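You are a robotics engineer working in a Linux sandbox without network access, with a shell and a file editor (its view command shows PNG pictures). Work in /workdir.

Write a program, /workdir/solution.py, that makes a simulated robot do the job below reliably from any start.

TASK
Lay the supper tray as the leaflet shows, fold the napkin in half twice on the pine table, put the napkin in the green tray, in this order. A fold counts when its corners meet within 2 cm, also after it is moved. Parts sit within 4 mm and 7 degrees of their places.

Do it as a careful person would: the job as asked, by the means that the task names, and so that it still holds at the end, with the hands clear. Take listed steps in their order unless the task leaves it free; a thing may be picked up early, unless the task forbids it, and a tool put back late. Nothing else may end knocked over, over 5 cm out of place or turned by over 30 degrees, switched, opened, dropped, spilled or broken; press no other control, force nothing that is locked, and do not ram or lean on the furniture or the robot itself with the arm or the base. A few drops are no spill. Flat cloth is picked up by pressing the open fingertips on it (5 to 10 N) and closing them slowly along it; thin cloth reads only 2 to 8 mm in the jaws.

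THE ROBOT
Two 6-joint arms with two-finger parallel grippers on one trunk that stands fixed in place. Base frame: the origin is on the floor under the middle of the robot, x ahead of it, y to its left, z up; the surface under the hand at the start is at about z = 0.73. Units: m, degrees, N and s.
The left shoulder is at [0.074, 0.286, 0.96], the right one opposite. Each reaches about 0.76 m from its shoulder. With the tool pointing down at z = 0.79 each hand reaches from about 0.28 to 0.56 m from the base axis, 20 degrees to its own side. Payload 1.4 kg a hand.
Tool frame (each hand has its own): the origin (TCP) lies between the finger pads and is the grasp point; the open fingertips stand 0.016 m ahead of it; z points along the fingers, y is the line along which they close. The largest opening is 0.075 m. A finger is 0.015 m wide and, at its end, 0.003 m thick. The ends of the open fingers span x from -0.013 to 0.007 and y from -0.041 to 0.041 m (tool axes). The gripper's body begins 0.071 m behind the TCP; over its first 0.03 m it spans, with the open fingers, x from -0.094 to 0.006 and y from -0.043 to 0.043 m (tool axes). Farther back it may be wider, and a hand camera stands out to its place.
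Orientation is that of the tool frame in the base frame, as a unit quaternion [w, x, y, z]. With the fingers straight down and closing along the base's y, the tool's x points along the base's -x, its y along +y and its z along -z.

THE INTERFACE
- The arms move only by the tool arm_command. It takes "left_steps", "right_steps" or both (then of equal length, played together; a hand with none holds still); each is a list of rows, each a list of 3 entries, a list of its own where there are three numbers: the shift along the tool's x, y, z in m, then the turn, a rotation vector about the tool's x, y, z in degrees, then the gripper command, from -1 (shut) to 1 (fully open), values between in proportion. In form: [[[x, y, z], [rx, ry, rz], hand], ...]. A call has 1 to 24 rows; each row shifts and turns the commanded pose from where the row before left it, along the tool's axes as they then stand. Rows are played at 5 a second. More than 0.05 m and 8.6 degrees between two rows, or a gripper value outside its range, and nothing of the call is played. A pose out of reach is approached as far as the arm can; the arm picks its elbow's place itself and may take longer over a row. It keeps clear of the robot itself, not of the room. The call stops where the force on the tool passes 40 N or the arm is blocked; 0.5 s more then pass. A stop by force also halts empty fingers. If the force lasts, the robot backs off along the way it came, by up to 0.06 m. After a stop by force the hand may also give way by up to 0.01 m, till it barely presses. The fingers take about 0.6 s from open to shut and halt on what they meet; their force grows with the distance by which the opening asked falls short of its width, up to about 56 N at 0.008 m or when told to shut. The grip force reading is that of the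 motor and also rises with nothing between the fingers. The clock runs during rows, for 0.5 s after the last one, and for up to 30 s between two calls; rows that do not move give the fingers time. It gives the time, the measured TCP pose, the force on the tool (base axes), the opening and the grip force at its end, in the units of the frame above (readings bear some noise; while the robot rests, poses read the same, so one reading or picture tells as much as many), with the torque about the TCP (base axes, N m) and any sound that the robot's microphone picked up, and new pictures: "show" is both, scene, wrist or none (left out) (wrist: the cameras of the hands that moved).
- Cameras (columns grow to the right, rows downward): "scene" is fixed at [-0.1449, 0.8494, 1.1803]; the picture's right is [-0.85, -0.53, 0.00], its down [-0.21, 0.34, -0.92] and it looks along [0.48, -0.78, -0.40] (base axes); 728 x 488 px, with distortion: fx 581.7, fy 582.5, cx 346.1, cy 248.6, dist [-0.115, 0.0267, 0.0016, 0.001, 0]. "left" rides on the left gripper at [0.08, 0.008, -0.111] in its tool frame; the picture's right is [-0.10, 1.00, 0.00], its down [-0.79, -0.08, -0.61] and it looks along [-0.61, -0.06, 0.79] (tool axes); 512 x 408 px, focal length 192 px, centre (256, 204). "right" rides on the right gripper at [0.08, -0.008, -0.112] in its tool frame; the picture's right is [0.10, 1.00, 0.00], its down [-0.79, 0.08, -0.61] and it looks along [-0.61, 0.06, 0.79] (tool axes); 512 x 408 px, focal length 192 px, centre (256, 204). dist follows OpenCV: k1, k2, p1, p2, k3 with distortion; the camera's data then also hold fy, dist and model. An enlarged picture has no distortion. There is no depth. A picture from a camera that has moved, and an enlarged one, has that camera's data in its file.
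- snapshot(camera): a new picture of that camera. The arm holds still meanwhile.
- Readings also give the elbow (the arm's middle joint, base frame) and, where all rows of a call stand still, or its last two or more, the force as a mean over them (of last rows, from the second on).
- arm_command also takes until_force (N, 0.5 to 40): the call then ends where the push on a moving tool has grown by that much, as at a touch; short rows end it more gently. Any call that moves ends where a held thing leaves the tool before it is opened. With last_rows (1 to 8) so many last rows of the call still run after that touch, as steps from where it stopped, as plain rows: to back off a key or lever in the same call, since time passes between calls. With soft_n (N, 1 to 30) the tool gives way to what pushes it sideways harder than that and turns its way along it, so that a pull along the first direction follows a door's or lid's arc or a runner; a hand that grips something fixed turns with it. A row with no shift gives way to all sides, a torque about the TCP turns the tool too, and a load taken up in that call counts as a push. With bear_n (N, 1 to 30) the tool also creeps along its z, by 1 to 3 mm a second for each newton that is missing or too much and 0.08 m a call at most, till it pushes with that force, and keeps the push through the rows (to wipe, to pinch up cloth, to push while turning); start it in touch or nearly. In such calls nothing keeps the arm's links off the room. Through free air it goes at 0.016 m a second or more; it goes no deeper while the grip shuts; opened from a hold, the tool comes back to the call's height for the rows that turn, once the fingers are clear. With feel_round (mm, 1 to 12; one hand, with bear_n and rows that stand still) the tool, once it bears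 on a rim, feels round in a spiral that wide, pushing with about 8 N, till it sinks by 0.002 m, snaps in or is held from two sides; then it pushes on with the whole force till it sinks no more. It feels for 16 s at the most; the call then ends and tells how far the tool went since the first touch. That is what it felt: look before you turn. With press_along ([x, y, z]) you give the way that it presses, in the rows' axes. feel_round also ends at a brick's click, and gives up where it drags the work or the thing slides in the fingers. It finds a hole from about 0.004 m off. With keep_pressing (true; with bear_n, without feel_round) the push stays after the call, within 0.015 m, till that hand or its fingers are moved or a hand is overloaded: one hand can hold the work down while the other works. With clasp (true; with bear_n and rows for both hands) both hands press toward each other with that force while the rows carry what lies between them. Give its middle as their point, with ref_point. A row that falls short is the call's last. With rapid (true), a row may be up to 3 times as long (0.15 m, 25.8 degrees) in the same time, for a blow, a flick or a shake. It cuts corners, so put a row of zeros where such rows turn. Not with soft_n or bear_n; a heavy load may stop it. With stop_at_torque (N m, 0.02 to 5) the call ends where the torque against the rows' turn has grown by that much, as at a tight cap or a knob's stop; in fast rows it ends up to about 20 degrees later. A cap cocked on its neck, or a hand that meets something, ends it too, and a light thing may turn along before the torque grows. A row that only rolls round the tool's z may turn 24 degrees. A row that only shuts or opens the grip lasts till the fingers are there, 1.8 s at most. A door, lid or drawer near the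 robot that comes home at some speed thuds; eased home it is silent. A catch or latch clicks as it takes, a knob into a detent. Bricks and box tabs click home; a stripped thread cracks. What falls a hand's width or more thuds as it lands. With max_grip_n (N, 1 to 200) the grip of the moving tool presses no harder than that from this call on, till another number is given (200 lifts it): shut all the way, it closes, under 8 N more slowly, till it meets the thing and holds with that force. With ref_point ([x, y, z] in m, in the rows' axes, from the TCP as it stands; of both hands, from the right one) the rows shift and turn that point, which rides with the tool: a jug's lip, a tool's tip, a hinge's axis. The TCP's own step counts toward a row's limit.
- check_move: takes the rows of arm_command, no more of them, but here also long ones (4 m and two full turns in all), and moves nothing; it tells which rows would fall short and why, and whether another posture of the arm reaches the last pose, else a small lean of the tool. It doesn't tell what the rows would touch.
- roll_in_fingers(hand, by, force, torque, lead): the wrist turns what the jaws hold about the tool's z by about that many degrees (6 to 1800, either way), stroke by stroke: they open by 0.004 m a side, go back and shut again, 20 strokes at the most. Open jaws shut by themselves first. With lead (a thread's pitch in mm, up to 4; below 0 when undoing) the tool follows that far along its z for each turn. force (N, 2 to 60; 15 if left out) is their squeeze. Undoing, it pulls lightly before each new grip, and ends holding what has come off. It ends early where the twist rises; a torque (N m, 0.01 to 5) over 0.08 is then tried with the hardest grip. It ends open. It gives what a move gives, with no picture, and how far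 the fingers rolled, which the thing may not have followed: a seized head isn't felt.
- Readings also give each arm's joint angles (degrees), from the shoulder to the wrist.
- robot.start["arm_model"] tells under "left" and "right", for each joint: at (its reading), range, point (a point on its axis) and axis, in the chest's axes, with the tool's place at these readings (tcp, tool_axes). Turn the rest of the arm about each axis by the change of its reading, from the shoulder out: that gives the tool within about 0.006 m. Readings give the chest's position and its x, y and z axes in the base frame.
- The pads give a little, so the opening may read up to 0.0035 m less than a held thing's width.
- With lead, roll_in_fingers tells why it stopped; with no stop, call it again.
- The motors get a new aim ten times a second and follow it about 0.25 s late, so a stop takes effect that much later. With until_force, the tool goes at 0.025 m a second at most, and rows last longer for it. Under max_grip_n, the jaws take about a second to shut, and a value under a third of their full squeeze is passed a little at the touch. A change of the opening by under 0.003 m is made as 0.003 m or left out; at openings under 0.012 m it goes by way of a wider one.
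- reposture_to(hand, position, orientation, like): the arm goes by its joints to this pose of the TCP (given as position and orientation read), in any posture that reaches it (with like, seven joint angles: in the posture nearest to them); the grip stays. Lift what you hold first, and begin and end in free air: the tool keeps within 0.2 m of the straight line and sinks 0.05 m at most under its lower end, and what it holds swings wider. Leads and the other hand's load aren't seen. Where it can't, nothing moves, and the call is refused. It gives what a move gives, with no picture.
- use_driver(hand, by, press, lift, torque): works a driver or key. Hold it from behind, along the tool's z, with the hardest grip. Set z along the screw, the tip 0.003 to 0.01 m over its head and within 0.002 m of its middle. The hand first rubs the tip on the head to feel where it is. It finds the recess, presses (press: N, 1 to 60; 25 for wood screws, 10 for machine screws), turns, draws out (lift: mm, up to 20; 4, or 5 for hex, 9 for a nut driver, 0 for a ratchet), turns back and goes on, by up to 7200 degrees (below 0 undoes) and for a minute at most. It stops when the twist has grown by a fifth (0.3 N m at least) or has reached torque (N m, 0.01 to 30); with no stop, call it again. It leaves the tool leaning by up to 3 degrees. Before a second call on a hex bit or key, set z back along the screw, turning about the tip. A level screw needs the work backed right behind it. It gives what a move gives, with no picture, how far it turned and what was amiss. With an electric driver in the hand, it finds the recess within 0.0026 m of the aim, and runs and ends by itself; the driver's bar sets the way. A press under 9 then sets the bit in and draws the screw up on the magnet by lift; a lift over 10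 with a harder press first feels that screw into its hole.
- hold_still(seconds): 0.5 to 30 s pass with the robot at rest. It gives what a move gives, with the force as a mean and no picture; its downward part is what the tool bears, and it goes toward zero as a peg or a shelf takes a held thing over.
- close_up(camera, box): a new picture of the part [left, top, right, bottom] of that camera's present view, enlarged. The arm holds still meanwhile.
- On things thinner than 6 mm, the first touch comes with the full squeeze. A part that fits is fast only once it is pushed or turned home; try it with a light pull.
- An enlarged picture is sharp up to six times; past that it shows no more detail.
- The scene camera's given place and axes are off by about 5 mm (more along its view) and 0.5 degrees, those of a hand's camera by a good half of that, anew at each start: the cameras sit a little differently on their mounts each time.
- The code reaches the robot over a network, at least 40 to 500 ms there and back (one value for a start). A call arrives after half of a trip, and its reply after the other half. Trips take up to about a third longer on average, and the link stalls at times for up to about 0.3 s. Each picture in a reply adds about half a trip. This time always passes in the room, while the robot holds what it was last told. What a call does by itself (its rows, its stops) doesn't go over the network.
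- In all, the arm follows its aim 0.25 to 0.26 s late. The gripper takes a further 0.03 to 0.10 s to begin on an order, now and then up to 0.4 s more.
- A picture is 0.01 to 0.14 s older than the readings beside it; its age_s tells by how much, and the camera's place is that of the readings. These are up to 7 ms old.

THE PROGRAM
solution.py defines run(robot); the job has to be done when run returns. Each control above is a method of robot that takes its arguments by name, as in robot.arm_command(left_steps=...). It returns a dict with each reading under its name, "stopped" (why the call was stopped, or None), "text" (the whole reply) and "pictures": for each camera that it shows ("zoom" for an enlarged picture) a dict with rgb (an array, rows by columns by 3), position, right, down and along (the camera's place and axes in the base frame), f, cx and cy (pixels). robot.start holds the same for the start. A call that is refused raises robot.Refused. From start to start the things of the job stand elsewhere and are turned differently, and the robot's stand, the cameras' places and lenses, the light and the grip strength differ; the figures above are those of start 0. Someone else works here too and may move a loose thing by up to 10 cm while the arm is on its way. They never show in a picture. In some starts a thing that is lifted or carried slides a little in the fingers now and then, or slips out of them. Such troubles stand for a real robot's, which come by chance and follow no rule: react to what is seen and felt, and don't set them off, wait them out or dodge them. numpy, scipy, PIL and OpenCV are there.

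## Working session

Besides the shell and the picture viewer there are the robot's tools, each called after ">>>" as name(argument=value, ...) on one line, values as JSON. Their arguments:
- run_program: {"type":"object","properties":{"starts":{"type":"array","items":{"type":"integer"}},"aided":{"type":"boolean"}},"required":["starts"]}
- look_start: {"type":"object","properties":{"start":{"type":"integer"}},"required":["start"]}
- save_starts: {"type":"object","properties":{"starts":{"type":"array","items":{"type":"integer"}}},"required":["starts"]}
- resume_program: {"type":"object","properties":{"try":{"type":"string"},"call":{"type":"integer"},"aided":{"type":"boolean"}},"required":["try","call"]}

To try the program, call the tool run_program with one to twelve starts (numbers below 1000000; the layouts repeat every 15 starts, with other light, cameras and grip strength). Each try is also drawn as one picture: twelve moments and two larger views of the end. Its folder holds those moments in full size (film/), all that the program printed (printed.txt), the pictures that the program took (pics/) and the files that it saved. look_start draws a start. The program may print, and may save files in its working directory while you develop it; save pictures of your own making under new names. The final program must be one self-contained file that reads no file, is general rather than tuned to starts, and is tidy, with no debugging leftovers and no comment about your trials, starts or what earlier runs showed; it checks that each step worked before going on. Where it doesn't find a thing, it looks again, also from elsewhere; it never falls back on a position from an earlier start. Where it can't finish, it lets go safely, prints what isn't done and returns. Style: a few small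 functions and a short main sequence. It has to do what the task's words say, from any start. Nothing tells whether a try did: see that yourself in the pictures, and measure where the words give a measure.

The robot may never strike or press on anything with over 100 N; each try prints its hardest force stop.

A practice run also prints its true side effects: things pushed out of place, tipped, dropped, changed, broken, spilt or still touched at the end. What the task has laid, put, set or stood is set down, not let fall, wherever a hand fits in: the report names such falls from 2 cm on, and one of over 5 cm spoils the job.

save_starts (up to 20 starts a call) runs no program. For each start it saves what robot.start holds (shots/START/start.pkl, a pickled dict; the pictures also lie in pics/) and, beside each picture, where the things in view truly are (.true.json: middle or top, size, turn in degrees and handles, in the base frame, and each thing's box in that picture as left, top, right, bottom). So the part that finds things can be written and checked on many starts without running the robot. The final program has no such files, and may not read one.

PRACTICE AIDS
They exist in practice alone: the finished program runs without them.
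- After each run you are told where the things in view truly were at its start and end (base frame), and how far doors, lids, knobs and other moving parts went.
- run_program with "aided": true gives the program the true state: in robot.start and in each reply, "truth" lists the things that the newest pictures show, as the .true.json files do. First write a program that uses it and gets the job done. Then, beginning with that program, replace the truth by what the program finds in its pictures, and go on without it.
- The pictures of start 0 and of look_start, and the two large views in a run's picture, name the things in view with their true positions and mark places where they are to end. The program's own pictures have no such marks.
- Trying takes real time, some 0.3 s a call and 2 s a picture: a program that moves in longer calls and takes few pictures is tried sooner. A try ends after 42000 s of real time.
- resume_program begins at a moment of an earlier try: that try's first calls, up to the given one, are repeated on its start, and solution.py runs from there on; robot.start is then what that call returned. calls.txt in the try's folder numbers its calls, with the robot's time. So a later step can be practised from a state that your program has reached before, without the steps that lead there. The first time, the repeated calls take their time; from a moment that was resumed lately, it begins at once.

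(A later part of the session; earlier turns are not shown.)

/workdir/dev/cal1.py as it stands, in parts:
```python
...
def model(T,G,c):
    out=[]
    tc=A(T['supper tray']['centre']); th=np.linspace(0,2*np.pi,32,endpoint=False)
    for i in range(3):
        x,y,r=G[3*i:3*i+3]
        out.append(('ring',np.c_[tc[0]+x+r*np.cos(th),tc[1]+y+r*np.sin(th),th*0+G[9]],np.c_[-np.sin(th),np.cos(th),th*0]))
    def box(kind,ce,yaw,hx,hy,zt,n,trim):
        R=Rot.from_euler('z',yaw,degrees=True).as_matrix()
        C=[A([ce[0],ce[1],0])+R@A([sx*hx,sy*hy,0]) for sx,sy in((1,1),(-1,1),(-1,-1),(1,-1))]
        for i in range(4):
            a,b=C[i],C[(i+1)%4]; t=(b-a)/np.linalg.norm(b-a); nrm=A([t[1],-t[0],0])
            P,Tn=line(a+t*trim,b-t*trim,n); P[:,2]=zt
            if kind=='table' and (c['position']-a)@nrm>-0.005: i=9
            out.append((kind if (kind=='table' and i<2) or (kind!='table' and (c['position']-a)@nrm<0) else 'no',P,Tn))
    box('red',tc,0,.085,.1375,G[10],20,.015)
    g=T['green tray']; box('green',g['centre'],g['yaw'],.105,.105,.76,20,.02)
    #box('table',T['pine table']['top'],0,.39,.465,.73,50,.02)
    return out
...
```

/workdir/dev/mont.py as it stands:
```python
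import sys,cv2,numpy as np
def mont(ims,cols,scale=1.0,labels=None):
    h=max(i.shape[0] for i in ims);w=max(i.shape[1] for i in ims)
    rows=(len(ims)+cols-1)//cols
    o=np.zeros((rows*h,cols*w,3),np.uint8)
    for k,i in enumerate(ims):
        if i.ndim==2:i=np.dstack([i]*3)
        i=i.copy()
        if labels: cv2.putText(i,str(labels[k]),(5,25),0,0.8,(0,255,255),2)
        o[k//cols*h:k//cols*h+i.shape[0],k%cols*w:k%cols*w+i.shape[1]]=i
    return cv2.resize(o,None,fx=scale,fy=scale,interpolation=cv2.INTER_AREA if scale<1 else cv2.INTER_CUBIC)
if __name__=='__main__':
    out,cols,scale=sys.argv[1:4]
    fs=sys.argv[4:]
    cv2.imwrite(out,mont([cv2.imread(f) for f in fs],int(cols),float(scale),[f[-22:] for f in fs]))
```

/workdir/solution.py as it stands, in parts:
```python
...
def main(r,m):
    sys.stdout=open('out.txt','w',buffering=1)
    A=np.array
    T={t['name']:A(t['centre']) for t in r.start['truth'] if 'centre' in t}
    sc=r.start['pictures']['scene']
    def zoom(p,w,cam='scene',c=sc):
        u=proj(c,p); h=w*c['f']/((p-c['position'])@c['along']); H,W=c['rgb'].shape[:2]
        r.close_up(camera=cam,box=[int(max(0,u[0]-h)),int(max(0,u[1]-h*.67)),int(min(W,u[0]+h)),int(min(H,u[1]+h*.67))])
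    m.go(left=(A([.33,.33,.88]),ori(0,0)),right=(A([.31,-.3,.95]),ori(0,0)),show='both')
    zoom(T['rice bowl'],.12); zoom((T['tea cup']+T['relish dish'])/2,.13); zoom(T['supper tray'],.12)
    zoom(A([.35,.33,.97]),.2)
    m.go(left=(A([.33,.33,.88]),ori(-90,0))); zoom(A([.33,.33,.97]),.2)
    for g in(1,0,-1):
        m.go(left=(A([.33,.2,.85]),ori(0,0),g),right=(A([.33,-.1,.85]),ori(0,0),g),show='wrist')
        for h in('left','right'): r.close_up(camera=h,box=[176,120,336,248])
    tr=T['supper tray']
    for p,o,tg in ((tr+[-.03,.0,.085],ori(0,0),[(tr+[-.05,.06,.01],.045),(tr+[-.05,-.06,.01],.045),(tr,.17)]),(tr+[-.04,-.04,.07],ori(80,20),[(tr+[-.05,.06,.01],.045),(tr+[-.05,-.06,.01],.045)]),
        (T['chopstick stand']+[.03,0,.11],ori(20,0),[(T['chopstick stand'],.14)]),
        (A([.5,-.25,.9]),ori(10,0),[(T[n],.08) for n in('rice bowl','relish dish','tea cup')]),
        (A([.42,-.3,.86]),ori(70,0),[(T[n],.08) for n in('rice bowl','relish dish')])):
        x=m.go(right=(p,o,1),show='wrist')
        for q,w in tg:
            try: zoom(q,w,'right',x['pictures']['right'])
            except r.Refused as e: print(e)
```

View /workdir/dev/m2.jpg

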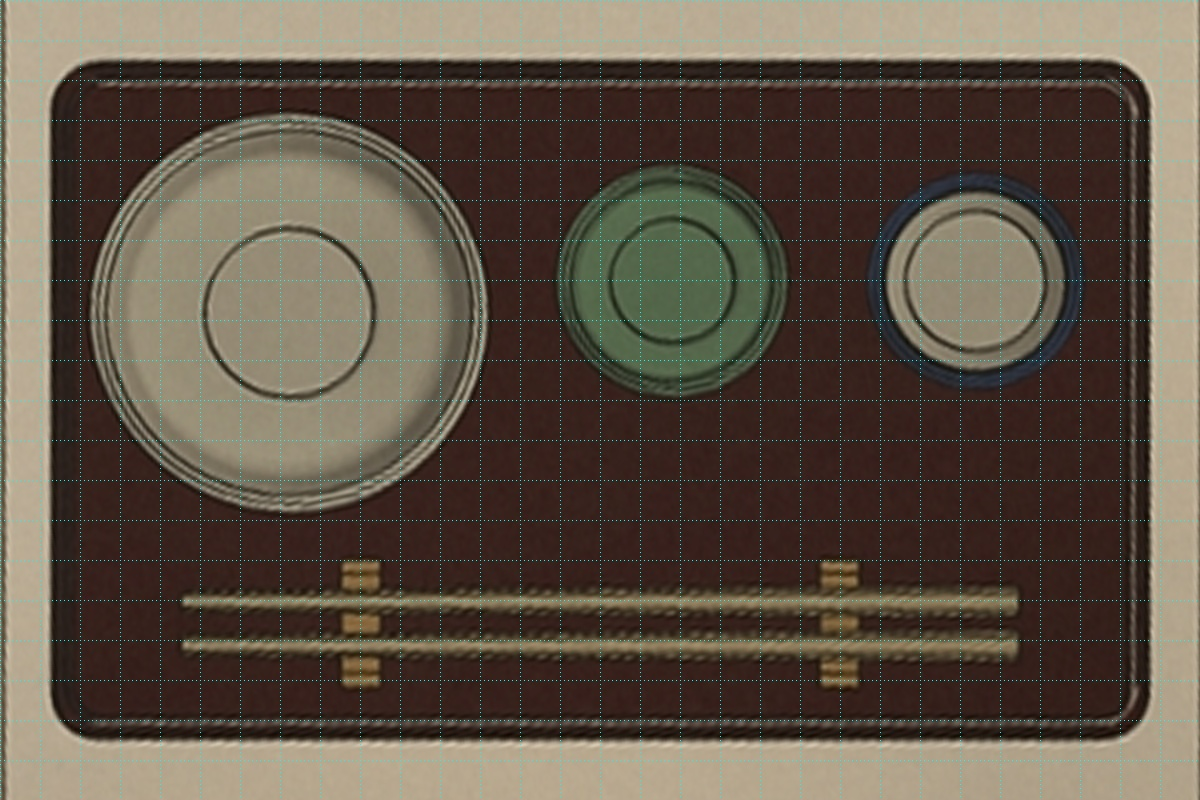

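```bash
cd /workdir
mkdir -p src; cat > src/a_base.py <<'E'
"""Lay the supper tray, fold the napkin twice and put it in the green tray.

The arms' readings are several degrees off, so each picture of a known thing
also refines a model of each arm's errors. All poses are 4 x 4 matrices in the
base frame, and are true poses unless they are called readings.
"""
import itertools
from collections import namedtuple

import cv2
import numpy as np
from scipy import ndimage
from scipy.spatial.transform import Rotation

TABLE = 0.73
HANDS = ("left", "right")
WIDE = 0.075    # largest opening of the jaws
TIP = 0.016     # how far the fingertips stand ahead of the TCP
UP = np.array([0.0, 0.0, 1.0])


class Failed(Exception):
    """A step of the job could not be done."""


# ---------------------------------------------------------------- geometry

def unit(v):
    return v / np.maximum(np.linalg.norm(v, axis=-1, keepdims=True), 1e-12)


def turn(rotvec):
    return cv2.Rodrigues(np.array(rotvec, float))[0]


def turn_of(rotation):
    return Rotation.from_matrix(rotation).as_rotvec()


def pose(position=(0, 0, 0), rotation=np.eye(3)):
    result = np.eye(4)
    result[:3, :3], result[:3, 3] = rotation, position
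    return result


def flat_pose(x, y, z=TABLE, yaw=0.0):
    return pose((x, y, z), turn(UP * np.radians(yaw)))


def yaw_of(direction):
    return np.degrees(np.arctan2(direction[1], direction[0]))


def lean_of(frame):
    return np.degrees(np.arccos(np.clip(frame[2, 2], -1, 1)))


def apply(frame, points):
    return np.asarray(points) @ frame[:3, :3].T + frame[:3, 3]


def shifted(frame, by):
    return pose(frame[:3, 3] + by, frame[:3, :3])


def difference(a, b):
    """The shift and the turn, in base axes, that lead from pose a to pose b."""
    return np.r_[b[:3, 3] - a[:3, 3], turn_of(b[:3, :3] @ a[:3, :3].T)]


def pointing(yaw, tilt=0.0):
    """Tool axes with level jaws, the fingers leaning from straight down toward yaw."""
    return Rotation.from_euler("ZY", [yaw, 180 - tilt], degrees=True).as_matrix()


def circle(radius, count=48):
    angles = np.linspace(0, 2 * np.pi, count, endpoint=False)
    return radius * np.c_[np.cos(angles), np.sin(angles), np.zeros(count)]


class Chain:
    """Kinematics of one arm; joint angles are in radians."""

    def __init__(self, model, chest):
        self.used = [j for j, axis in enumerate(model["axis"]) if any(axis)]
        self.axes = unit(np.array(model["axis"])[self.used])
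        self.points = np.array(model["point"])[self.used] + chest
        self.home = np.radians(model["at"])[self.used]
        self.limits = np.radians(model["range"])[self.used]
        self.tool = pose(model["tcp"] + chest, turn(turn_of(np.transpose(model["tool_axes"]))))

    def forward(self, joints):
        """The tool's pose and its Jacobian."""
        frame, axes, points = np.eye(4), [], []
        for axis, point, angle in zip(self.axes, self.points, joints - self.home):
            axes.append(frame[:3, :3] @ axis)
            points.append(apply(frame, point))
            rotation = turn(axis * angle)
            frame = frame @ pose(point - rotation @ point, rotation)
        frame = frame @ self.tool
        return frame, np.c_[np.cross(axes, frame[:3, 3] - points), axes].T

    def inverse(self, target, joints):
        """Joint angles that come nearest to the target, and the distance left over."""
        for _ in range(25):
            frame, jacobian = self.forward(joints)
            error = difference(frame, target)
            if np.abs(error).max() < 2e-5:
                break
            step = jacobian.T @ np.linalg.solve(jacobian @ jacobian.T + 1e-5 * np.eye(6), error)
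            joints = joints + step * min(1.0, 0.5 / np.abs(step).max())
            joints[2] = max(joints[2], 0.02)
        return joints, np.linalg.norm(error)


class Estimate:
    """A Kalman filter over named groups of unknowns."""

    def __init__(self):
        self.mean, self.cov, self.slots = np.zeros(0), np.zeros((0, 0)), {}

    def reset(self, name, mean, sigma):
        if name not in self.slots:
            self.slots[name] = len(self.mean) + np.arange(len(sigma))
            self.mean = np.pad(self.mean, (0, len(sigma)))
            self.cov = np.pad(self.cov, (0, len(sigma)))
        self.fade(name, 0.0, sigma)
        self.mean[self.slots[name]] = mean

    def fade(self, name, kept, sigma):
        """Keep only a share of a group, and add new uncertainty to it."""
        slot = self.slots[name]
        self.mean[slot] *= kept
        self.cov[slot] *= kept
        self.cov[:, slot] *= kept
        self.cov[slot, slot] += np.square(sigma)

    def get(self, name, mean=None):
        return (self.mean if mean is None else mean)[self.slots[name]]

    def put(self, name, frame, sigma):
        self.reset(name, np.r_[frame[:3, 3], turn_of(frame[:3, :3])], sigma)

    def where(self, name, mean=None):
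        values = self.get(name, mean)
        return pose(values[:3], turn(values[3:]))

    def solve(self, residuals, names, mean, outlier):
        """A robust Gauss-Newton step from mean; the result is not yet taken over."""
        errors = residuals(mean)
        jacobian = np.zeros((len(errors), len(mean)))
        for i in np.concatenate([self.slots[name] for name in names]):
            nudged = mean.copy()
            nudged[i] += 1e-6
            jacobian[:, i] = (residuals(nudged) - errors) / 1e-6
        prior, step = np.linalg.inv(self.cov), np.zeros(len(mean))
        for scale in outlier * np.array([4, 2, 1, 1, 1]):
            weighted = jacobian.T / (1 + ((errors + jacobian @ step) / scale) ** 2) ** 2
            cov = np.linalg.inv(prior + weighted @ jacobian)
            step = cov @ (prior @ (self.mean - mean) - weighted @ errors)
        return mean + step, (cov + cov.T) / 2


E
cat > src/b_models.py <<'E'
# ---------------------------------------------------------------- what things look like

# Points of an edge, with the level direction in which its colour falls off. Where the camera
# faces the wall under the edge, the outline lies lower by depth (nan: it is not used there).
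Edge = namedtuple("Edge", "points outward depth colour")

CONTRAST = {
    "red": lambda r, g, b: r - 1.5 * g + 0.3 * b,
    "gold": lambda r, g, b: g - 0.6 * b,
    "green": lambda r, g, b: g - r,
    "blue": lambda r, g, b: b - r,
    "white": lambda r, g, b: np.minimum(r, b),
}


def round_edge(radius, z, colour, depth=0.0, centre=(0, 0), sense=1):
    return Edge(circle(radius) + [*centre, z], sense * circle(1.0), depth, colour)


def straight_edges(corners, z, colour, depth, trim):
    """The sides of an anticlockwise polygon, without its corners."""
    corners = np.c_[corners, np.full(len(corners), z)]
    edges = []
    for a, b in zip(corners, np.roll(corners, -1, axis=0)):
        along, count = unit(b - a), max(6, int(np.linalg.norm(b - a) / 0.008))
        points = np.linspace(a + trim * along, b - trim * along, count)
        edges.append(Edge(points, np.tile(np.cross(along, UP), (count, 1)), depth, colour))
    return edges


def rectangle(x, y):
    return np.array([(x, y), (-x, y), (-x, -y), (x, -y)])


# The leaflet's layout, in the tray's frame: x away from the diner, y to the diner's left.
Vessel = namedtuple("Vessel", "radius height colour place ring")
VESSELS = {
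    "rice bowl": Vessel(0.050, 0.055, "white", (0.022, 0.0775), 0.0285),
    "relish dish": Vessel(0.029, 0.027, "green", (0.030, -0.018), 0.0225),
    "tea cup": Vessel(0.027, 0.058, "blue", (0.030, -0.094), 0.0245),
}
STICK_PLACES = {"near chopstick": -0.0615, "far chopstick": -0.0505}
TRAY_HALF, TRAY_FLOOR, REST_TOP = (0.085, 0.1375), 0.004, 0.018
GREEN_HALF, GREEN_FLOOR, GREEN_RIM = 0.105, 0.005, 0.030
STAND_HALF, STAND_TOP = (0.035, 0.071), 0.013
STICK_HALF, STICK_THICK = 0.105, 0.007
NAPKIN = 0.322

STICK_OUTLINE = [(0.0025, STICK_HALF), (-0.0025, STICK_HALF), (-0.0035, -STICK_HALF), (0.0035, -STICK_HALF)]
EDGES = {
    "tray": straight_edges(rectangle(*TRAY_HALF), 0.011, "red", 0.009, 0.016)
    + [round_edge(v.ring + sense * 0.002, 0.008, "gold", np.nan, v.place, sense)
       for v in VESSELS.values() for sense in (1, -1)],
    "green tray": straight_edges(rectangle(GREEN_HALF, GREEN_HALF), 0.029, "green", 0.026, 0.02),
    "rice bowl": [round_edge(0.0497, 0.0545, "white")],
    "relish dish": [round_edge(0.0287, 0.0265, "green")],
    "tea cup": [round_edge(0.0267, 0.0575, "blue", np.nan), round_edge(0.0235, 0.0575, "blue", sense=-1)],
    **{name: straight_edges(STICK_OUTLINE, 0.0025, "white", 0.005, 0.001) for name in STICK_PLACES},
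}

# Convex pieces of the gripper in the tool's frame; a finger's y counts from its inner face.
FINGER = [
    [(0.006, 0, TIP), (0.006, 0.003, TIP), (-0.009, 0, TIP), (-0.009, 0.003, TIP),
     (0.006, 0, -0.056), (0.006, 0.022, -0.056), (-0.05, 0, -0.056), (-0.05, 0.022, -0.056)],
    [(-0.009, 0, TIP), (-0.094, 0, -0.05), (-0.094, 0.008, -0.056), (0, 0, -0.056), (0, 0.02, -0.056)],
]
PALM = list(itertools.product((-0.09, 0.006), (-0.05, 0.05), (-0.056, -0.1)))
FINGER_END = (0.005, 0.0012, 0.015)


def gripper_pieces(opening):
    return [(np.array(piece) + [0, opening / 2, 0]) * [1, side, 1]
            for piece in FINGER for side in (1, -1)] + [np.array(PALM)]


E
cat > src/c_seeing.py <<'E'
# ---------------------------------------------------------------- seeing

class Arm:
    """One arm with the estimate of its errors."""

    # Joint offsets, shift of the base, shift of the tool, shift and turn of the camera.
    SIGMA = np.r_[np.radians([0.5, 1, 1, 4, 3, 4]), [0.02] * 3, [0.006] * 3, [0.003] * 3, [0.005] * 3]
    # What those leave unexplained; it changes as the joints move.
    SLACK = np.array([0.0012] * 3 + [0.004] * 3)

    def __init__(self, hand, start, estimate):
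        self.hand, self.estimate, self.slack = hand, estimate, hand + " slack"
        self.chain = Chain(start["arm_model"][hand], np.array(start["chest position"]))
        self.joints = self.chain.home
        estimate.reset(hand, 0.0, self.SIGMA)
        estimate.reset(self.slack, 0.0, self.SLACK)
        self.read(start)
        self.aim, self.asked = self.reading, self.opening
        self.mount = np.linalg.inv(self.reading) @ camera_reading(start["pictures"][hand])
        self.anchor()

    def anchor(self):
        """Take in that the fingertips lie within some millimetres of their reading."""
        def residuals(mean):
            return (self.tool(mean=mean) - self.reading)[:3, 3] / 0.007
        self.estimate.mean, self.estimate.cov = self.estimate.solve(residuals, [self.hand], self.estimate.mean, 9)

    def read(self, reply):
        w, x, y, z = reply[self.hand + "_orientation"]
        self.opening = reply[self.hand + "_opening"]
        self.force = np.array(reply.get(self.hand + "_mean force", reply[self.hand + "_force"]))
        self.follow(pose(reply[self.hand + "_position"], Rotation.from_quat([x, y, z, w]).as_matrix()))

    def follow(self, reading):
        joints = self.chain.inverse(reading, self.joints)[0]
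        kept = np.exp(-np.linalg.norm(joints - self.joints))
        self.estimate.fade(self.slack, kept, self.SLACK * np.sqrt(1 - kept ** 2))
        self.reading, self.joints = reading, joints

    def tool(self, joints=None, mean=None):
        errors, slack = self.estimate.get(self.hand, mean), self.estimate.get(self.slack, mean)
        frame = self.chain.forward((self.joints if joints is None else joints) + errors[:6])[0]
        return pose(apply(frame, errors[9:12]) + errors[6:9] + slack[:3], turn(slack[3:]) @ frame[:3, :3])

    def camera_in_tool(self, mean=None):
        errors = self.estimate.get(self.hand, mean)
        return pose(self.mount[:3, 3] + errors[12:15], turn(errors[15:]) @ self.mount[:3, :3])

    def joints_for(self, target):
        """The joint readings at which the tool truly has this pose, and the distance left over."""
        errors, slack = self.estimate.get(self.hand), self.estimate.get(self.slack)
        rotation = turn(-slack[3:]) @ target[:3, :3]
        position = target[:3, 3] - slack[:3] - errors[6:9] - rotation @ errors[9:12]
        joints, miss = self.chain.inverse(pose(position, rotation), self.chain.home)
        return joints - errors[:6], miss

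    def reading_for(self, target):
        joints = self.joints_for(target)[0]
        return self.chain.forward(joints)[0] @ np.linalg.inv(self.tool(joints)) @ target

    def room(self, target):
        """Degrees left to the nearest joint limit, or to a stretched elbow; below 0 out of reach."""
        joints, miss = self.joints_for(target)
        low, high = self.chain.limits.T
        return -90.0 if miss > 1e-3 else np.degrees(min(*(joints - low), *(high - joints), joints[2] - 0.3))


def camera_reading(picture):
    axes = np.c_[picture["right"], picture["down"], picture["along"]]
    return pose(picture["position"], turn(turn_of(axes)))


class View:
    """A picture from a hand's camera. It is to be used before that hand moves on."""

    def __init__(self, arm, picture):
        arm.follow(camera_reading(picture) @ np.linalg.inv(arm.mount))
        self.arm, self.f, self.centre = arm, picture["f"], np.array([picture["cx"], picture["cy"]]) - 0.5
        self.rgb = cv2.GaussianBlur(picture["rgb"].astype(np.float32), (0, 0), 0.7)

    def camera(self, mean=None):
        return self.arm.tool(mean=mean) @ self.arm.camera_in_tool(mean)

    def pixels(self, points, camera=None):
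        local = apply(np.linalg.inv(self.camera() if camera is None else camera), points)
        return self.f * local[..., :2] / np.maximum(local[..., 2:], 1e-3) + self.centre

    def on_plane(self, pixels, z):
        camera = self.camera()
        rays = np.c_[(pixels - self.centre) / self.f, np.ones(len(pixels))] @ camera[:3, :3].T
        return camera[:3, 3] + rays * (z - camera[2, 3]) / np.minimum(rays[:, 2:], -1e-3)

    def open_pixels(self):
        """1 where the hand's own gripper doesn't hide the room."""
        mask = np.ones(self.rgb.shape[:2], np.float32)
        for piece in gripper_pieces(self.arm.opening):
            outline = cv2.convexHull(np.int32(self.pixels(piece, self.arm.camera_in_tool()).round()))
            cv2.fillConvexPoly(mask, outline, 0)
            cv2.polylines(mask, [outline], True, 0, int(self.f / 50))
        return mask

    def colours(self):
        """Masks of the colours that tell the things apart."""
        r, g, b = np.moveaxis(np.log(self.rgb + 6), -1, 0)
        warm, tint = g - b, r - 1.45 * g + 0.45 * b
        lit = self.rgb.max(axis=2) > 35
        woody = lit & (np.abs(tint) < 0.13) & (warm > 0.25)
        wood = np.median(warm[woody]) if woody.mean() > 0.05 else 0.42
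        return {
            "red": lit & (tint > 0.25),
            "brown": (tint > 0.14) & (warm > 0.1),
            "green": lit & (tint < -0.16) & (warm > -0.04),
            "blue": lit & (b - r > 0.15) & (warm < -0.08),
            "wood": woody & (warm > wood - 0.14),
            "white": (np.abs(tint) < 0.1) & (warm > -0.1) & (warm < wood - 0.2) & (self.rgb[..., 1] > 70),
        }


def sample(image, pixels):
    pixels = np.float32(np.clip(pixels, -9999, 9999))
    return cv2.remap(np.float32(image), pixels[..., 0], pixels[..., 1], cv2.INTER_LINEAR)


def find_edge(view, edge, frame, camera, reach, clear):
    """Search across an edge for its step in colour: its points in view, their pixels, normals, success."""
    eye = apply(np.linalg.inv(frame), camera[:3, 3])
    facing = np.sum((eye - edge.points) * edge.outward, axis=1) > 0
    points = edge.points - np.outer(facing, UP) * np.nan_to_num(edge.depth)
    pixels = view.pixels(apply(frame, points), camera)
    along = unit(view.pixels(apply(frame, points + 1e-4 * np.cross(UP, edge.outward)), camera) - pixels)
    normals = along[:, ::-1] * [-1, 1]
    scale = view.f / np.linalg.norm(points - eye, axis=1)
    offsets = np.outer(np.maximum(reach * scale, 2.5), np.linspace(-1.25, 1.25, 51))
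    lines = pixels[:, None] + offsets[..., None] * normals[:, None]
    profile = np.mean([sample(view.rgb, lines + aside * along[:, None]) for aside in (-1.5, 0, 1.5)], axis=0)
    spacing = np.median(offsets[:, 1] - offsets[:, 0])
    blur = max(1.0, 0.8 / spacing)
    drop = -ndimage.gaussian_filter1d(CONTRAST[edge.colour](*np.moveaxis(profile, -1, 0)), blur, order=1)
    drop *= 2.5 * blur / (profile.mean(axis=(1, 2))[:, None] + 20)
    best = 4 + np.argmax((drop * np.exp(-np.linspace(-1, 1, 51) ** 2))[:, 4:-4], axis=1)
    rows = np.arange(len(points))
    found = (drop[rows, best] > 0.04) & (best > 4) & (best < 46)
    free = sample(clear, lines) > 0.99
    seen = free[:, 20:31].all(axis=1) & ~(facing & np.isnan(edge.depth))
    found &= free[rows, best - 4] & free[rows, best + 4]
    return [a[seen] for a in (points, lines[rows, best], normals / np.hypot(1, 0.0008 * scale)[:, None], found)]


def fit(view, name, reach=0.005, least=0.55):
    """Lay a thing's edges on the picture; if enough of them match, update its pose and the arm's errors."""
    estimate, clear = view.arm.estimate, view.open_pixels()
    mean = estimate.mean

    def residuals(values):
        expected = view.pixels(apply(estimate.where(name, values), points[found]), view.camera(values))
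        return np.sum((expected - pixels[found]) * normals[found], axis=1)

    for width in [*np.geomspace(reach, 0.0015, 2 + int(reach / 0.004)), 0.0015]:
        parts = [find_edge(view, edge, estimate.where(name, mean), view.camera(mean), width, clear)
                 for edge in EDGES[name]]
        points, pixels, normals, found = map(np.concatenate, zip(*parts))
        if found.sum() < 12:
            return False
        mean, cov = estimate.solve(residuals, [view.arm.hand, view.arm.slack, name], mean, max(0.8, width / 0.003))
    matched = np.sum(np.abs(residuals(mean)) < 1.0)
    TRACE("fit", view, name, mean, points, pixels, found, matched, residuals(mean))  # DEV
    if matched < max(12, least * len(found)):
        return False
    estimate.mean, estimate.cov = mean, cov
    return True


# The table seen from above, as a grid of cells.
CELL = 0.002
GRID = np.stack(np.meshgrid(np.arange(0.1, 0.9, CELL), np.arange(-0.7, 0.6, CELL), indexing="ij"), axis=-1)


def from_above(view, z=TABLE):
    """The colour masks laid on the level plane at z; under "seen", where the view reaches."""
    pixels = view.pixels(np.dstack([GRID, np.full(GRID.shape[:2], z)]))
    seen = sample(view.open_pixels(), pixels) > 0.99
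    return {"seen": seen, **{name: seen & (sample(mask, pixels) > 0.5) for name, mask in view.colours().items()}}


def stencil(outlines, yaw, margin):
    """Grid masks of some convex outlines turned by yaw, and of a band round them."""
    size = int((np.linalg.norm(np.concatenate(outlines), axis=1).max() + margin) / CELL) + 2
    inside = np.zeros((2 * size + 1, 2 * size + 1), np.uint8)
    for outline in outlines:
        cells = outline[:, :2] @ flat_pose(0, 0, 0, yaw)[:2, :2].T / CELL + size
        cv2.fillConvexPoly(inside, np.int32(cells[:, ::-1].round()), 1)
    distance = cv2.distanceTransform(1 - inside, cv2.DIST_L2, 3) * CELL
    return np.float32(inside), np.float32((distance > 0.4 * margin) & (distance < margin))


def best_match(mask, around, seen, outlines, yaws=(0,), margin=0.02):
    """Where the outlines are filled by one mask and surrounded by the other: (score, x, y, yaw)."""
    def share(image, kernel):
        total, visible = (cv2.filter2D(np.float32(a), -1, kernel, borderType=cv2.BORDER_CONSTANT)
                          for a in (image & seen, seen))
        return total / np.maximum(visible, 0.6 * kernel.sum())

    matches = []
    for yaw in yaws:
        inside, band = stencil(outlines, yaw, margin)
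        score = share(mask, inside) * share(around, band)
        score = cv2.GaussianBlur(score, (0, 0), 2)
        cell = np.unravel_index(score.argmax(), score.shape)
        matches.append((score[cell], *GRID[cell], yaw))
    return max(matches)


E
cat > dev/off.py <<'E'
"""offline helpers: exec the sources, draw fits"""
import glob,pickle,sys,time,json
from mont import mont
SHOWN=[];VERB=[True]
def TRACE(kind,*a):
    if kind=='fit':
        view,name,mean,points,pixels,found,matched,res=a
        TRACE.last=(name,len(found),int(found.sum()),int(matched),round(float(np.median(abs(res))),2))
        if VERB[0]: print('   fit',*TRACE.last)
        if not hasattr(view,'im'): view.im=cv2.resize(np.uint8(view.rgb[...,::-1]),None,fx=2,fy=2,interpolation=cv2.INTER_CUBIC); SHOWN.append(view.im)
        u=view.pixels(apply(view.arm.estimate.where(name,mean),points),view.camera(mean))
        for p,q,f in zip(u,pixels,found):
            cv2.circle(view.im,tuple(np.int32(p*2+1).tolist()),2,(255,255,0) if f else (255,0,255),-1)
            if f: cv2.circle(view.im,tuple(np.int32(q*2+1).tolist()),1,(0,0,255),-1)
    elif VERB[0]: print('  ',kind,*a)
for f in sorted(glob.glob('/workdir/src/*.py')): exec(compile(open(f).read(),f,'exec'))
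np.set_printoptions(linewidth=200,suppress=True,precision=4)
A=np.array
def load(run):
    log=pickle.load(open('/workdir/runs/'+run+'/log.pkl','rb'))
    for l in log:
        for p in (l[2].get('pictures') or {}).values():
            if p['rgb'].ndim==1: p['rgb']=cv2.imdecode(p['rgb'],1)
    return log
def arm_str(a):
    e=a.estimate.get(a.hand); return ' '.join(str(np.round(v,1)) for v in(np.degrees(e[:6]),e[6:9]*1e3,e[9:12]*1e3,e[12:15]*1e3,np.degrees(e[15:])))
E
cat > dev/t.py <<'E'
from off import *
VERB[0]=False
for run in ('003_start4','003_start5'):
    log=load(run); s=log[0][2]; est=Estimate(); arms={h:Arm(h,s,est) for h in HANDS}
    for i,(n,k,r) in enumerate(log):
        for h in('right','left'):
            if h in r.get('pictures',{}):
                a=arms[h]; a.read(r); v=View(a,r['pictures'][h]); before=a.tool(); t0=time.time(); o=[]
                for name,col,half,z in(('tray','red',TRAY_HALF,.008),('green tray','green',(.105,.105),.02))[::1 if h=='right' else -1]:
                    reach=.012 if i<26 else .006
                    if name not in est.slots:
                        if (name=='tray')!=(h=='right'): continue
                        m=from_above(v,TABLE+z); sc,x,y,yaw=best_match(m[col],~m[col],m['seen'],[rectangle(*half)],range(-40,45,8))
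                        print(name,sc,x,y,yaw); est.put(name,flat_pose(x,y,TABLE,yaw),[.05,.05,1e-4,1e-4,1e-4,.2]); reach=.025
                    TRACE.last=None; ok=fit(v,name,reach); o.append((ok,TRACE.last and TRACE.last[1:]))
                d=difference(before,a.tool())
                if i<32 or i>44: print(i,h[0],np.round(d[:3]*1e3,1),np.round(np.degrees(d[3:]),1),o,round(time.time()-t0,1))
    for h in HANDS: print(arm_str(arms[h]))
    print(est.get('tray'),est.get('green tray'))
E
python3 dev/t.py
```

```text
tray 0.7870043 0.40800000000000025 -0.3119999999999996 0
0 r [-1.2 -0.7  0.4] [-3.1  4.4  0.3] [(True, (247, 247, 247, 0.23))] 0.5
green tray 0.90570897 0.40600000000000025 0.22800000000000087 8
0 l [-0.5  0.9  4.1] [ 4.6 -0.1 -0.3] [(True, (79, 79, 79, 0.01)), (False, (239, 121, 91, 0.26))] 0.5
3 r [-2.6 -2.6 -0.4] [0.7 0.1 2.1] [(True, (181, 180, 180, 0.12)), (True, (51, 49, 47, 0.24))] 0.1
3 l [0.  3.1 0.7] [ 0.1 -0.7 -0.5] [(True, (74, 74, 74, 0.11)), (True, (17, 17, 17, 0.01))] 0.1
24 r [ 2.7 -3.7  0.8] [ 0.2 -0.3  0.3] [(True, (179, 179, 179, 0.22)), (True, (86, 83, 82, 0.13))] 0.1
24 l [ 1.7  1.4 -3.8] [-0.   0.  -0.4] [(True, (75, 75, 75, 0.11)), (False, None)] 0.1
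25 r [ 0.9 -0.5 -0.7] [-0.  -0.  -0.1] [(True, (236, 236, 236, 0.11)), (False, None)] 0.1
25 l [ 4.3  2.2 -0.8] [-0.3  0.1 -0.2] [(True, (65, 65, 65, 0.1)), (True, (236, 218, 213, 0.24))] 0.1
26 r [-1.   1.1  0.4] [0.2 0.1 0. ] [(True, (245, 245, 245, 0.21)), (True, (75, 72, 71, 0.13))] 0.1
26 l [ 2.7  0.9 -1.4] [-0.  -0.1 -0.1] [(True, (77, 77, 77, 0.1)), (False, None)] 0.0
27 r [-2.7  1.  -1.4] [0.1 0.2 0.1] [(True, (246, 246, 246, 0.13)), (True, (36, 35, 34, 0.12))] 0.1
27 l [ 0.5  1.3 -0.1] [ 0.1 -0.1 -0. ] [(True, (70, 70, 70, 0.11)), (False, None)] 0.0
28 r [-0.4 -2.6  1.4] [ 0.1 -0.2 -0.1] [(True, (246, 245, 245, 0.22)), (False, None)] 0.1
28 l [ 1.9 -1.3 -1.2] [-0.2 -0.1  0.1] [(True, (83, 83, 83, 0.1)), (True, (87, 86, 85, 0.13))] 0.1
29 r [ 1.3  1.2 -0.5] [ 0.2  0.  -0.1] [(True, (230, 230, 230, 0.11)), (False, None)] 0.1
29 l [-2.9 -0.2  0.3] [-0.   0.2 -0.1] [(True, (86, 86, 85, 0.11)), (True, (37, 24, 24, 0.01))] 0.1
30 r [-1.7 -0.4 -0.1] [-0.1  0.2 -0.1] [(True, (215, 214, 214, 0.12)), (False, None)] 0.1
30 l [ 0.5  1.4 -0.6] [ 0.  -0.1  0.1] [(True, (93, 93, 93, 0.1)), (False, None)] 0.0
31 r [-0.7  1.1  1.2] [ 0.1 -0.1  0.1] [(True, (255, 255, 255, 0.12)), (False, None)] 0.1
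31 l [ 0.3  2.  -0. ] [-0.2 -0.1  0. ] [(True, (71, 71, 71, 0.1)), (False, None)] 0.0
45 r [1.7 1.9 0.3] [-0.2 -0.2  0.1] [(True, (204, 204, 204, 0.19)), (False, None)] 0.1
45 l [-0.8 -0.9  0. ] [-0.1 -0.1 -0.1] [(True, (98, 98, 98, 0.12)), (False, None)] 0.0
46 r [-0.2  0.7  0.4] [ 0.2 -0.1 -0. ] [(True, (185, 185, 185, 0.12)), (False, None)] 0.1
46 l [ 0.6 -0.   0.2] [-0.  -0.1 -0. ] [(True, (75, 75, 75, 0.1)), (False, None)] 0.0
47 r [ 0.1 -0.6 -1.7] [-0.1  0.  -0.2] [(True, (240, 240, 240, 0.22)), (False, None)] 0.1
47 l [ 0.9 -0.2  0.6] [0.2 0.  0.1] [(True, (94, 94, 94, 0.12)), (False, None)] 0.0
[ 0.1  0.1 -0.1  2.5  2.5 -0.1] [ 7.6 -3.2 -4.4] [ 3.  -0.7 -5. ] [ 0.2  1.3 -1. ] [-0.4 -0.2 -0. ]
[ 0.2 -1.1  1.7  4.6  1.  -1.9] [24.7  3.1 -6.8] [ 5.5 -1.6 -4.5] [ 2.4 -2.  -0.8] [0.1 0.1 0. ]
[ 0.382  -0.3342  0.73    0.      0.      0.0011] [0.4221 0.2762 0.73   0.     0.     0.1773]
tray 0.8443759 0.3740000000000002 -0.2839999999999996 -8
0 r [ 0.3 -0.2 -6. ] [-0.9 -0.8 -0.3] [(True, (249, 249, 249, 0.12))] 0.5
green tray 0.8049949 0.41800000000000026 0.32000000000000095 8
0 l [ 2.4 -0.1 -1.2] [-1.9 -1.1  0.1] [(True, (76, 76, 76, 0.01)), (True, (254, 254, 254, 0.23))] 0.5
3 r [3.2 1.1 0. ] [0.6 0.4 2.5] [(True, (183, 183, 183, 0.11)), (True, (49, 49, 49, 0.13))] 0.1
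3 l [2.7 3.1 3.8] [-1.2 -0.2 -0.2] [(True, (76, 75, 75, 0.14)), (True, (64, 64, 64, 0.25))] 0.1
24 r [ 3.1  1.8 -0.3] [-0.4 -0.2 -0.3] [(True, (211, 211, 206, 0.22)), (True, (80, 80, 80, 0.25))] 0.1
24 l [2.3 0.7 2.6] [-0.  -0.1  0.1] [(True, (75, 75, 75, 0.11)), (False, None)] 0.1
25 r [ 2.2 -0.2 -0.3] [-0.2 -0.  -0.1] [(True, (225, 224, 224, 0.11)), (False, None)] 0.1
25 l [5.3 3.  0.7] [-0.4 -0.2 -0.2] [(True, (83, 83, 83, 0.1)), (True, (251, 231, 219, 0.24))] 0.1
26 r [-1.2  0.6 -0.5] [0.1 0.1 0.1] [(True, (232, 232, 232, 0.12)), (True, (72, 72, 72, 0.24))] 0.1
26 l [2.8 1.8 0.4] [ 0.  -0.1 -0. ] [(True, (65, 64, 64, 0.08)), (False, None)] 0.0
27 r [ 0.3 -0.8  2.2] [-0.  -0.1  0. ] [(True, (254, 254, 254, 0.11)), (True, (37, 37, 37, 0.14))] 0.1
27 l [ 0.3  0.7 -0.3] [-0.  -0.1 -0. ] [(True, (68, 68, 68, 0.1)), (False, None)] 0.0
28 r [ 2.  -2.9  1. ] [-0.1 -0.3 -0.1] [(True, (247, 247, 247, 0.12)), (False, None)] 0.1
28 l [ 2.3 -0.8 -0.1] [-0.4 -0.1  0.2] [(True, (72, 72, 72, 0.09)), (True, (152, 152, 149, 0.13))] 0.1
29 r [ 0.5  1.7 -1.5] [-0.   0.1 -0.1] [(True, (237, 237, 237, 0.21)), (False, None)] 0.1
29 l [-1.6 -0.7  2.9] [-0.2 -0.1 -0.3] [(True, (91, 91, 91, 0.18)), (True, (49, 46, 46, 0.12))] 0.1
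30 r [-0.2 -0.2  0.7] [-0.1  0.1 -0.1] [(True, (247, 247, 247, 0.11)), (False, None)] 0.1
30 l [ 0.   1.5 -0. ] [-0.1 -0.3  0.1] [(True, (89, 89, 89, 0.12)), (False, None)] 0.0
31 r [-0.2  1.2 -0.2] [-0.   0.1 -0.1] [(True, (236, 236, 236, 0.12)), (False, None)] 0.1
31 l [-0.4  1.3  0.5] [-0.2 -0.2  0.1] [(True, (68, 68, 68, 0.1)), (False, None)] 0.0
45 r [ 0.2  1.9 -0.1] [-0.2  0.   0. ] [(True, (195, 195, 195, 0.11)), (False, None)] 0.1
45 l [-1.2 -1.5  0.2] [-0.2 -0.1 -0.2] [(True, (100, 100, 100, 0.12)), (False, None)] 0.0
46 r [-0.3  0.2  0.2] [ 0.1 -0.1 -0.1] [(True, (205, 205, 205, 0.12)), (False, None)] 0.1
46 l [ 0.5 -0.   0.2] [-0.1 -0.1 -0. ] [(True, (73, 73, 73, 0.11)), (False, None)] 0.0
47 r [-0.6  0.6 -1. ] [-0.  0.  0.] [(True, (236, 236, 236, 0.12)), (False, None)] 0.1
47 l [0.3 0.9 0.4] [0.2 0.  0.1] [(True, (92, 92, 92, 0.02)), (False, None)] 0.0
[ 0.1 -0.1  0.3 -3.  -2.   1.9] [-6.7 13.1  1.3] [-1.5 -0.4  0.7] [-0.4 -0.5  0.6] [-0.2 -0.3 -0. ]
[-0.3 -0.4  0.4 -0.4  1.3 -5. ] [-0.9  9.9 -4.2] [-1.7 -2.2  1.3] [-1.  -0.6  1.5] [-0.5  0.1 -0. ]
[ 0.3817 -0.2836  0.7301  0.     -0.     -0.0114] [0.4115 0.3005 0.7299 0.     0.     0.2528]
```

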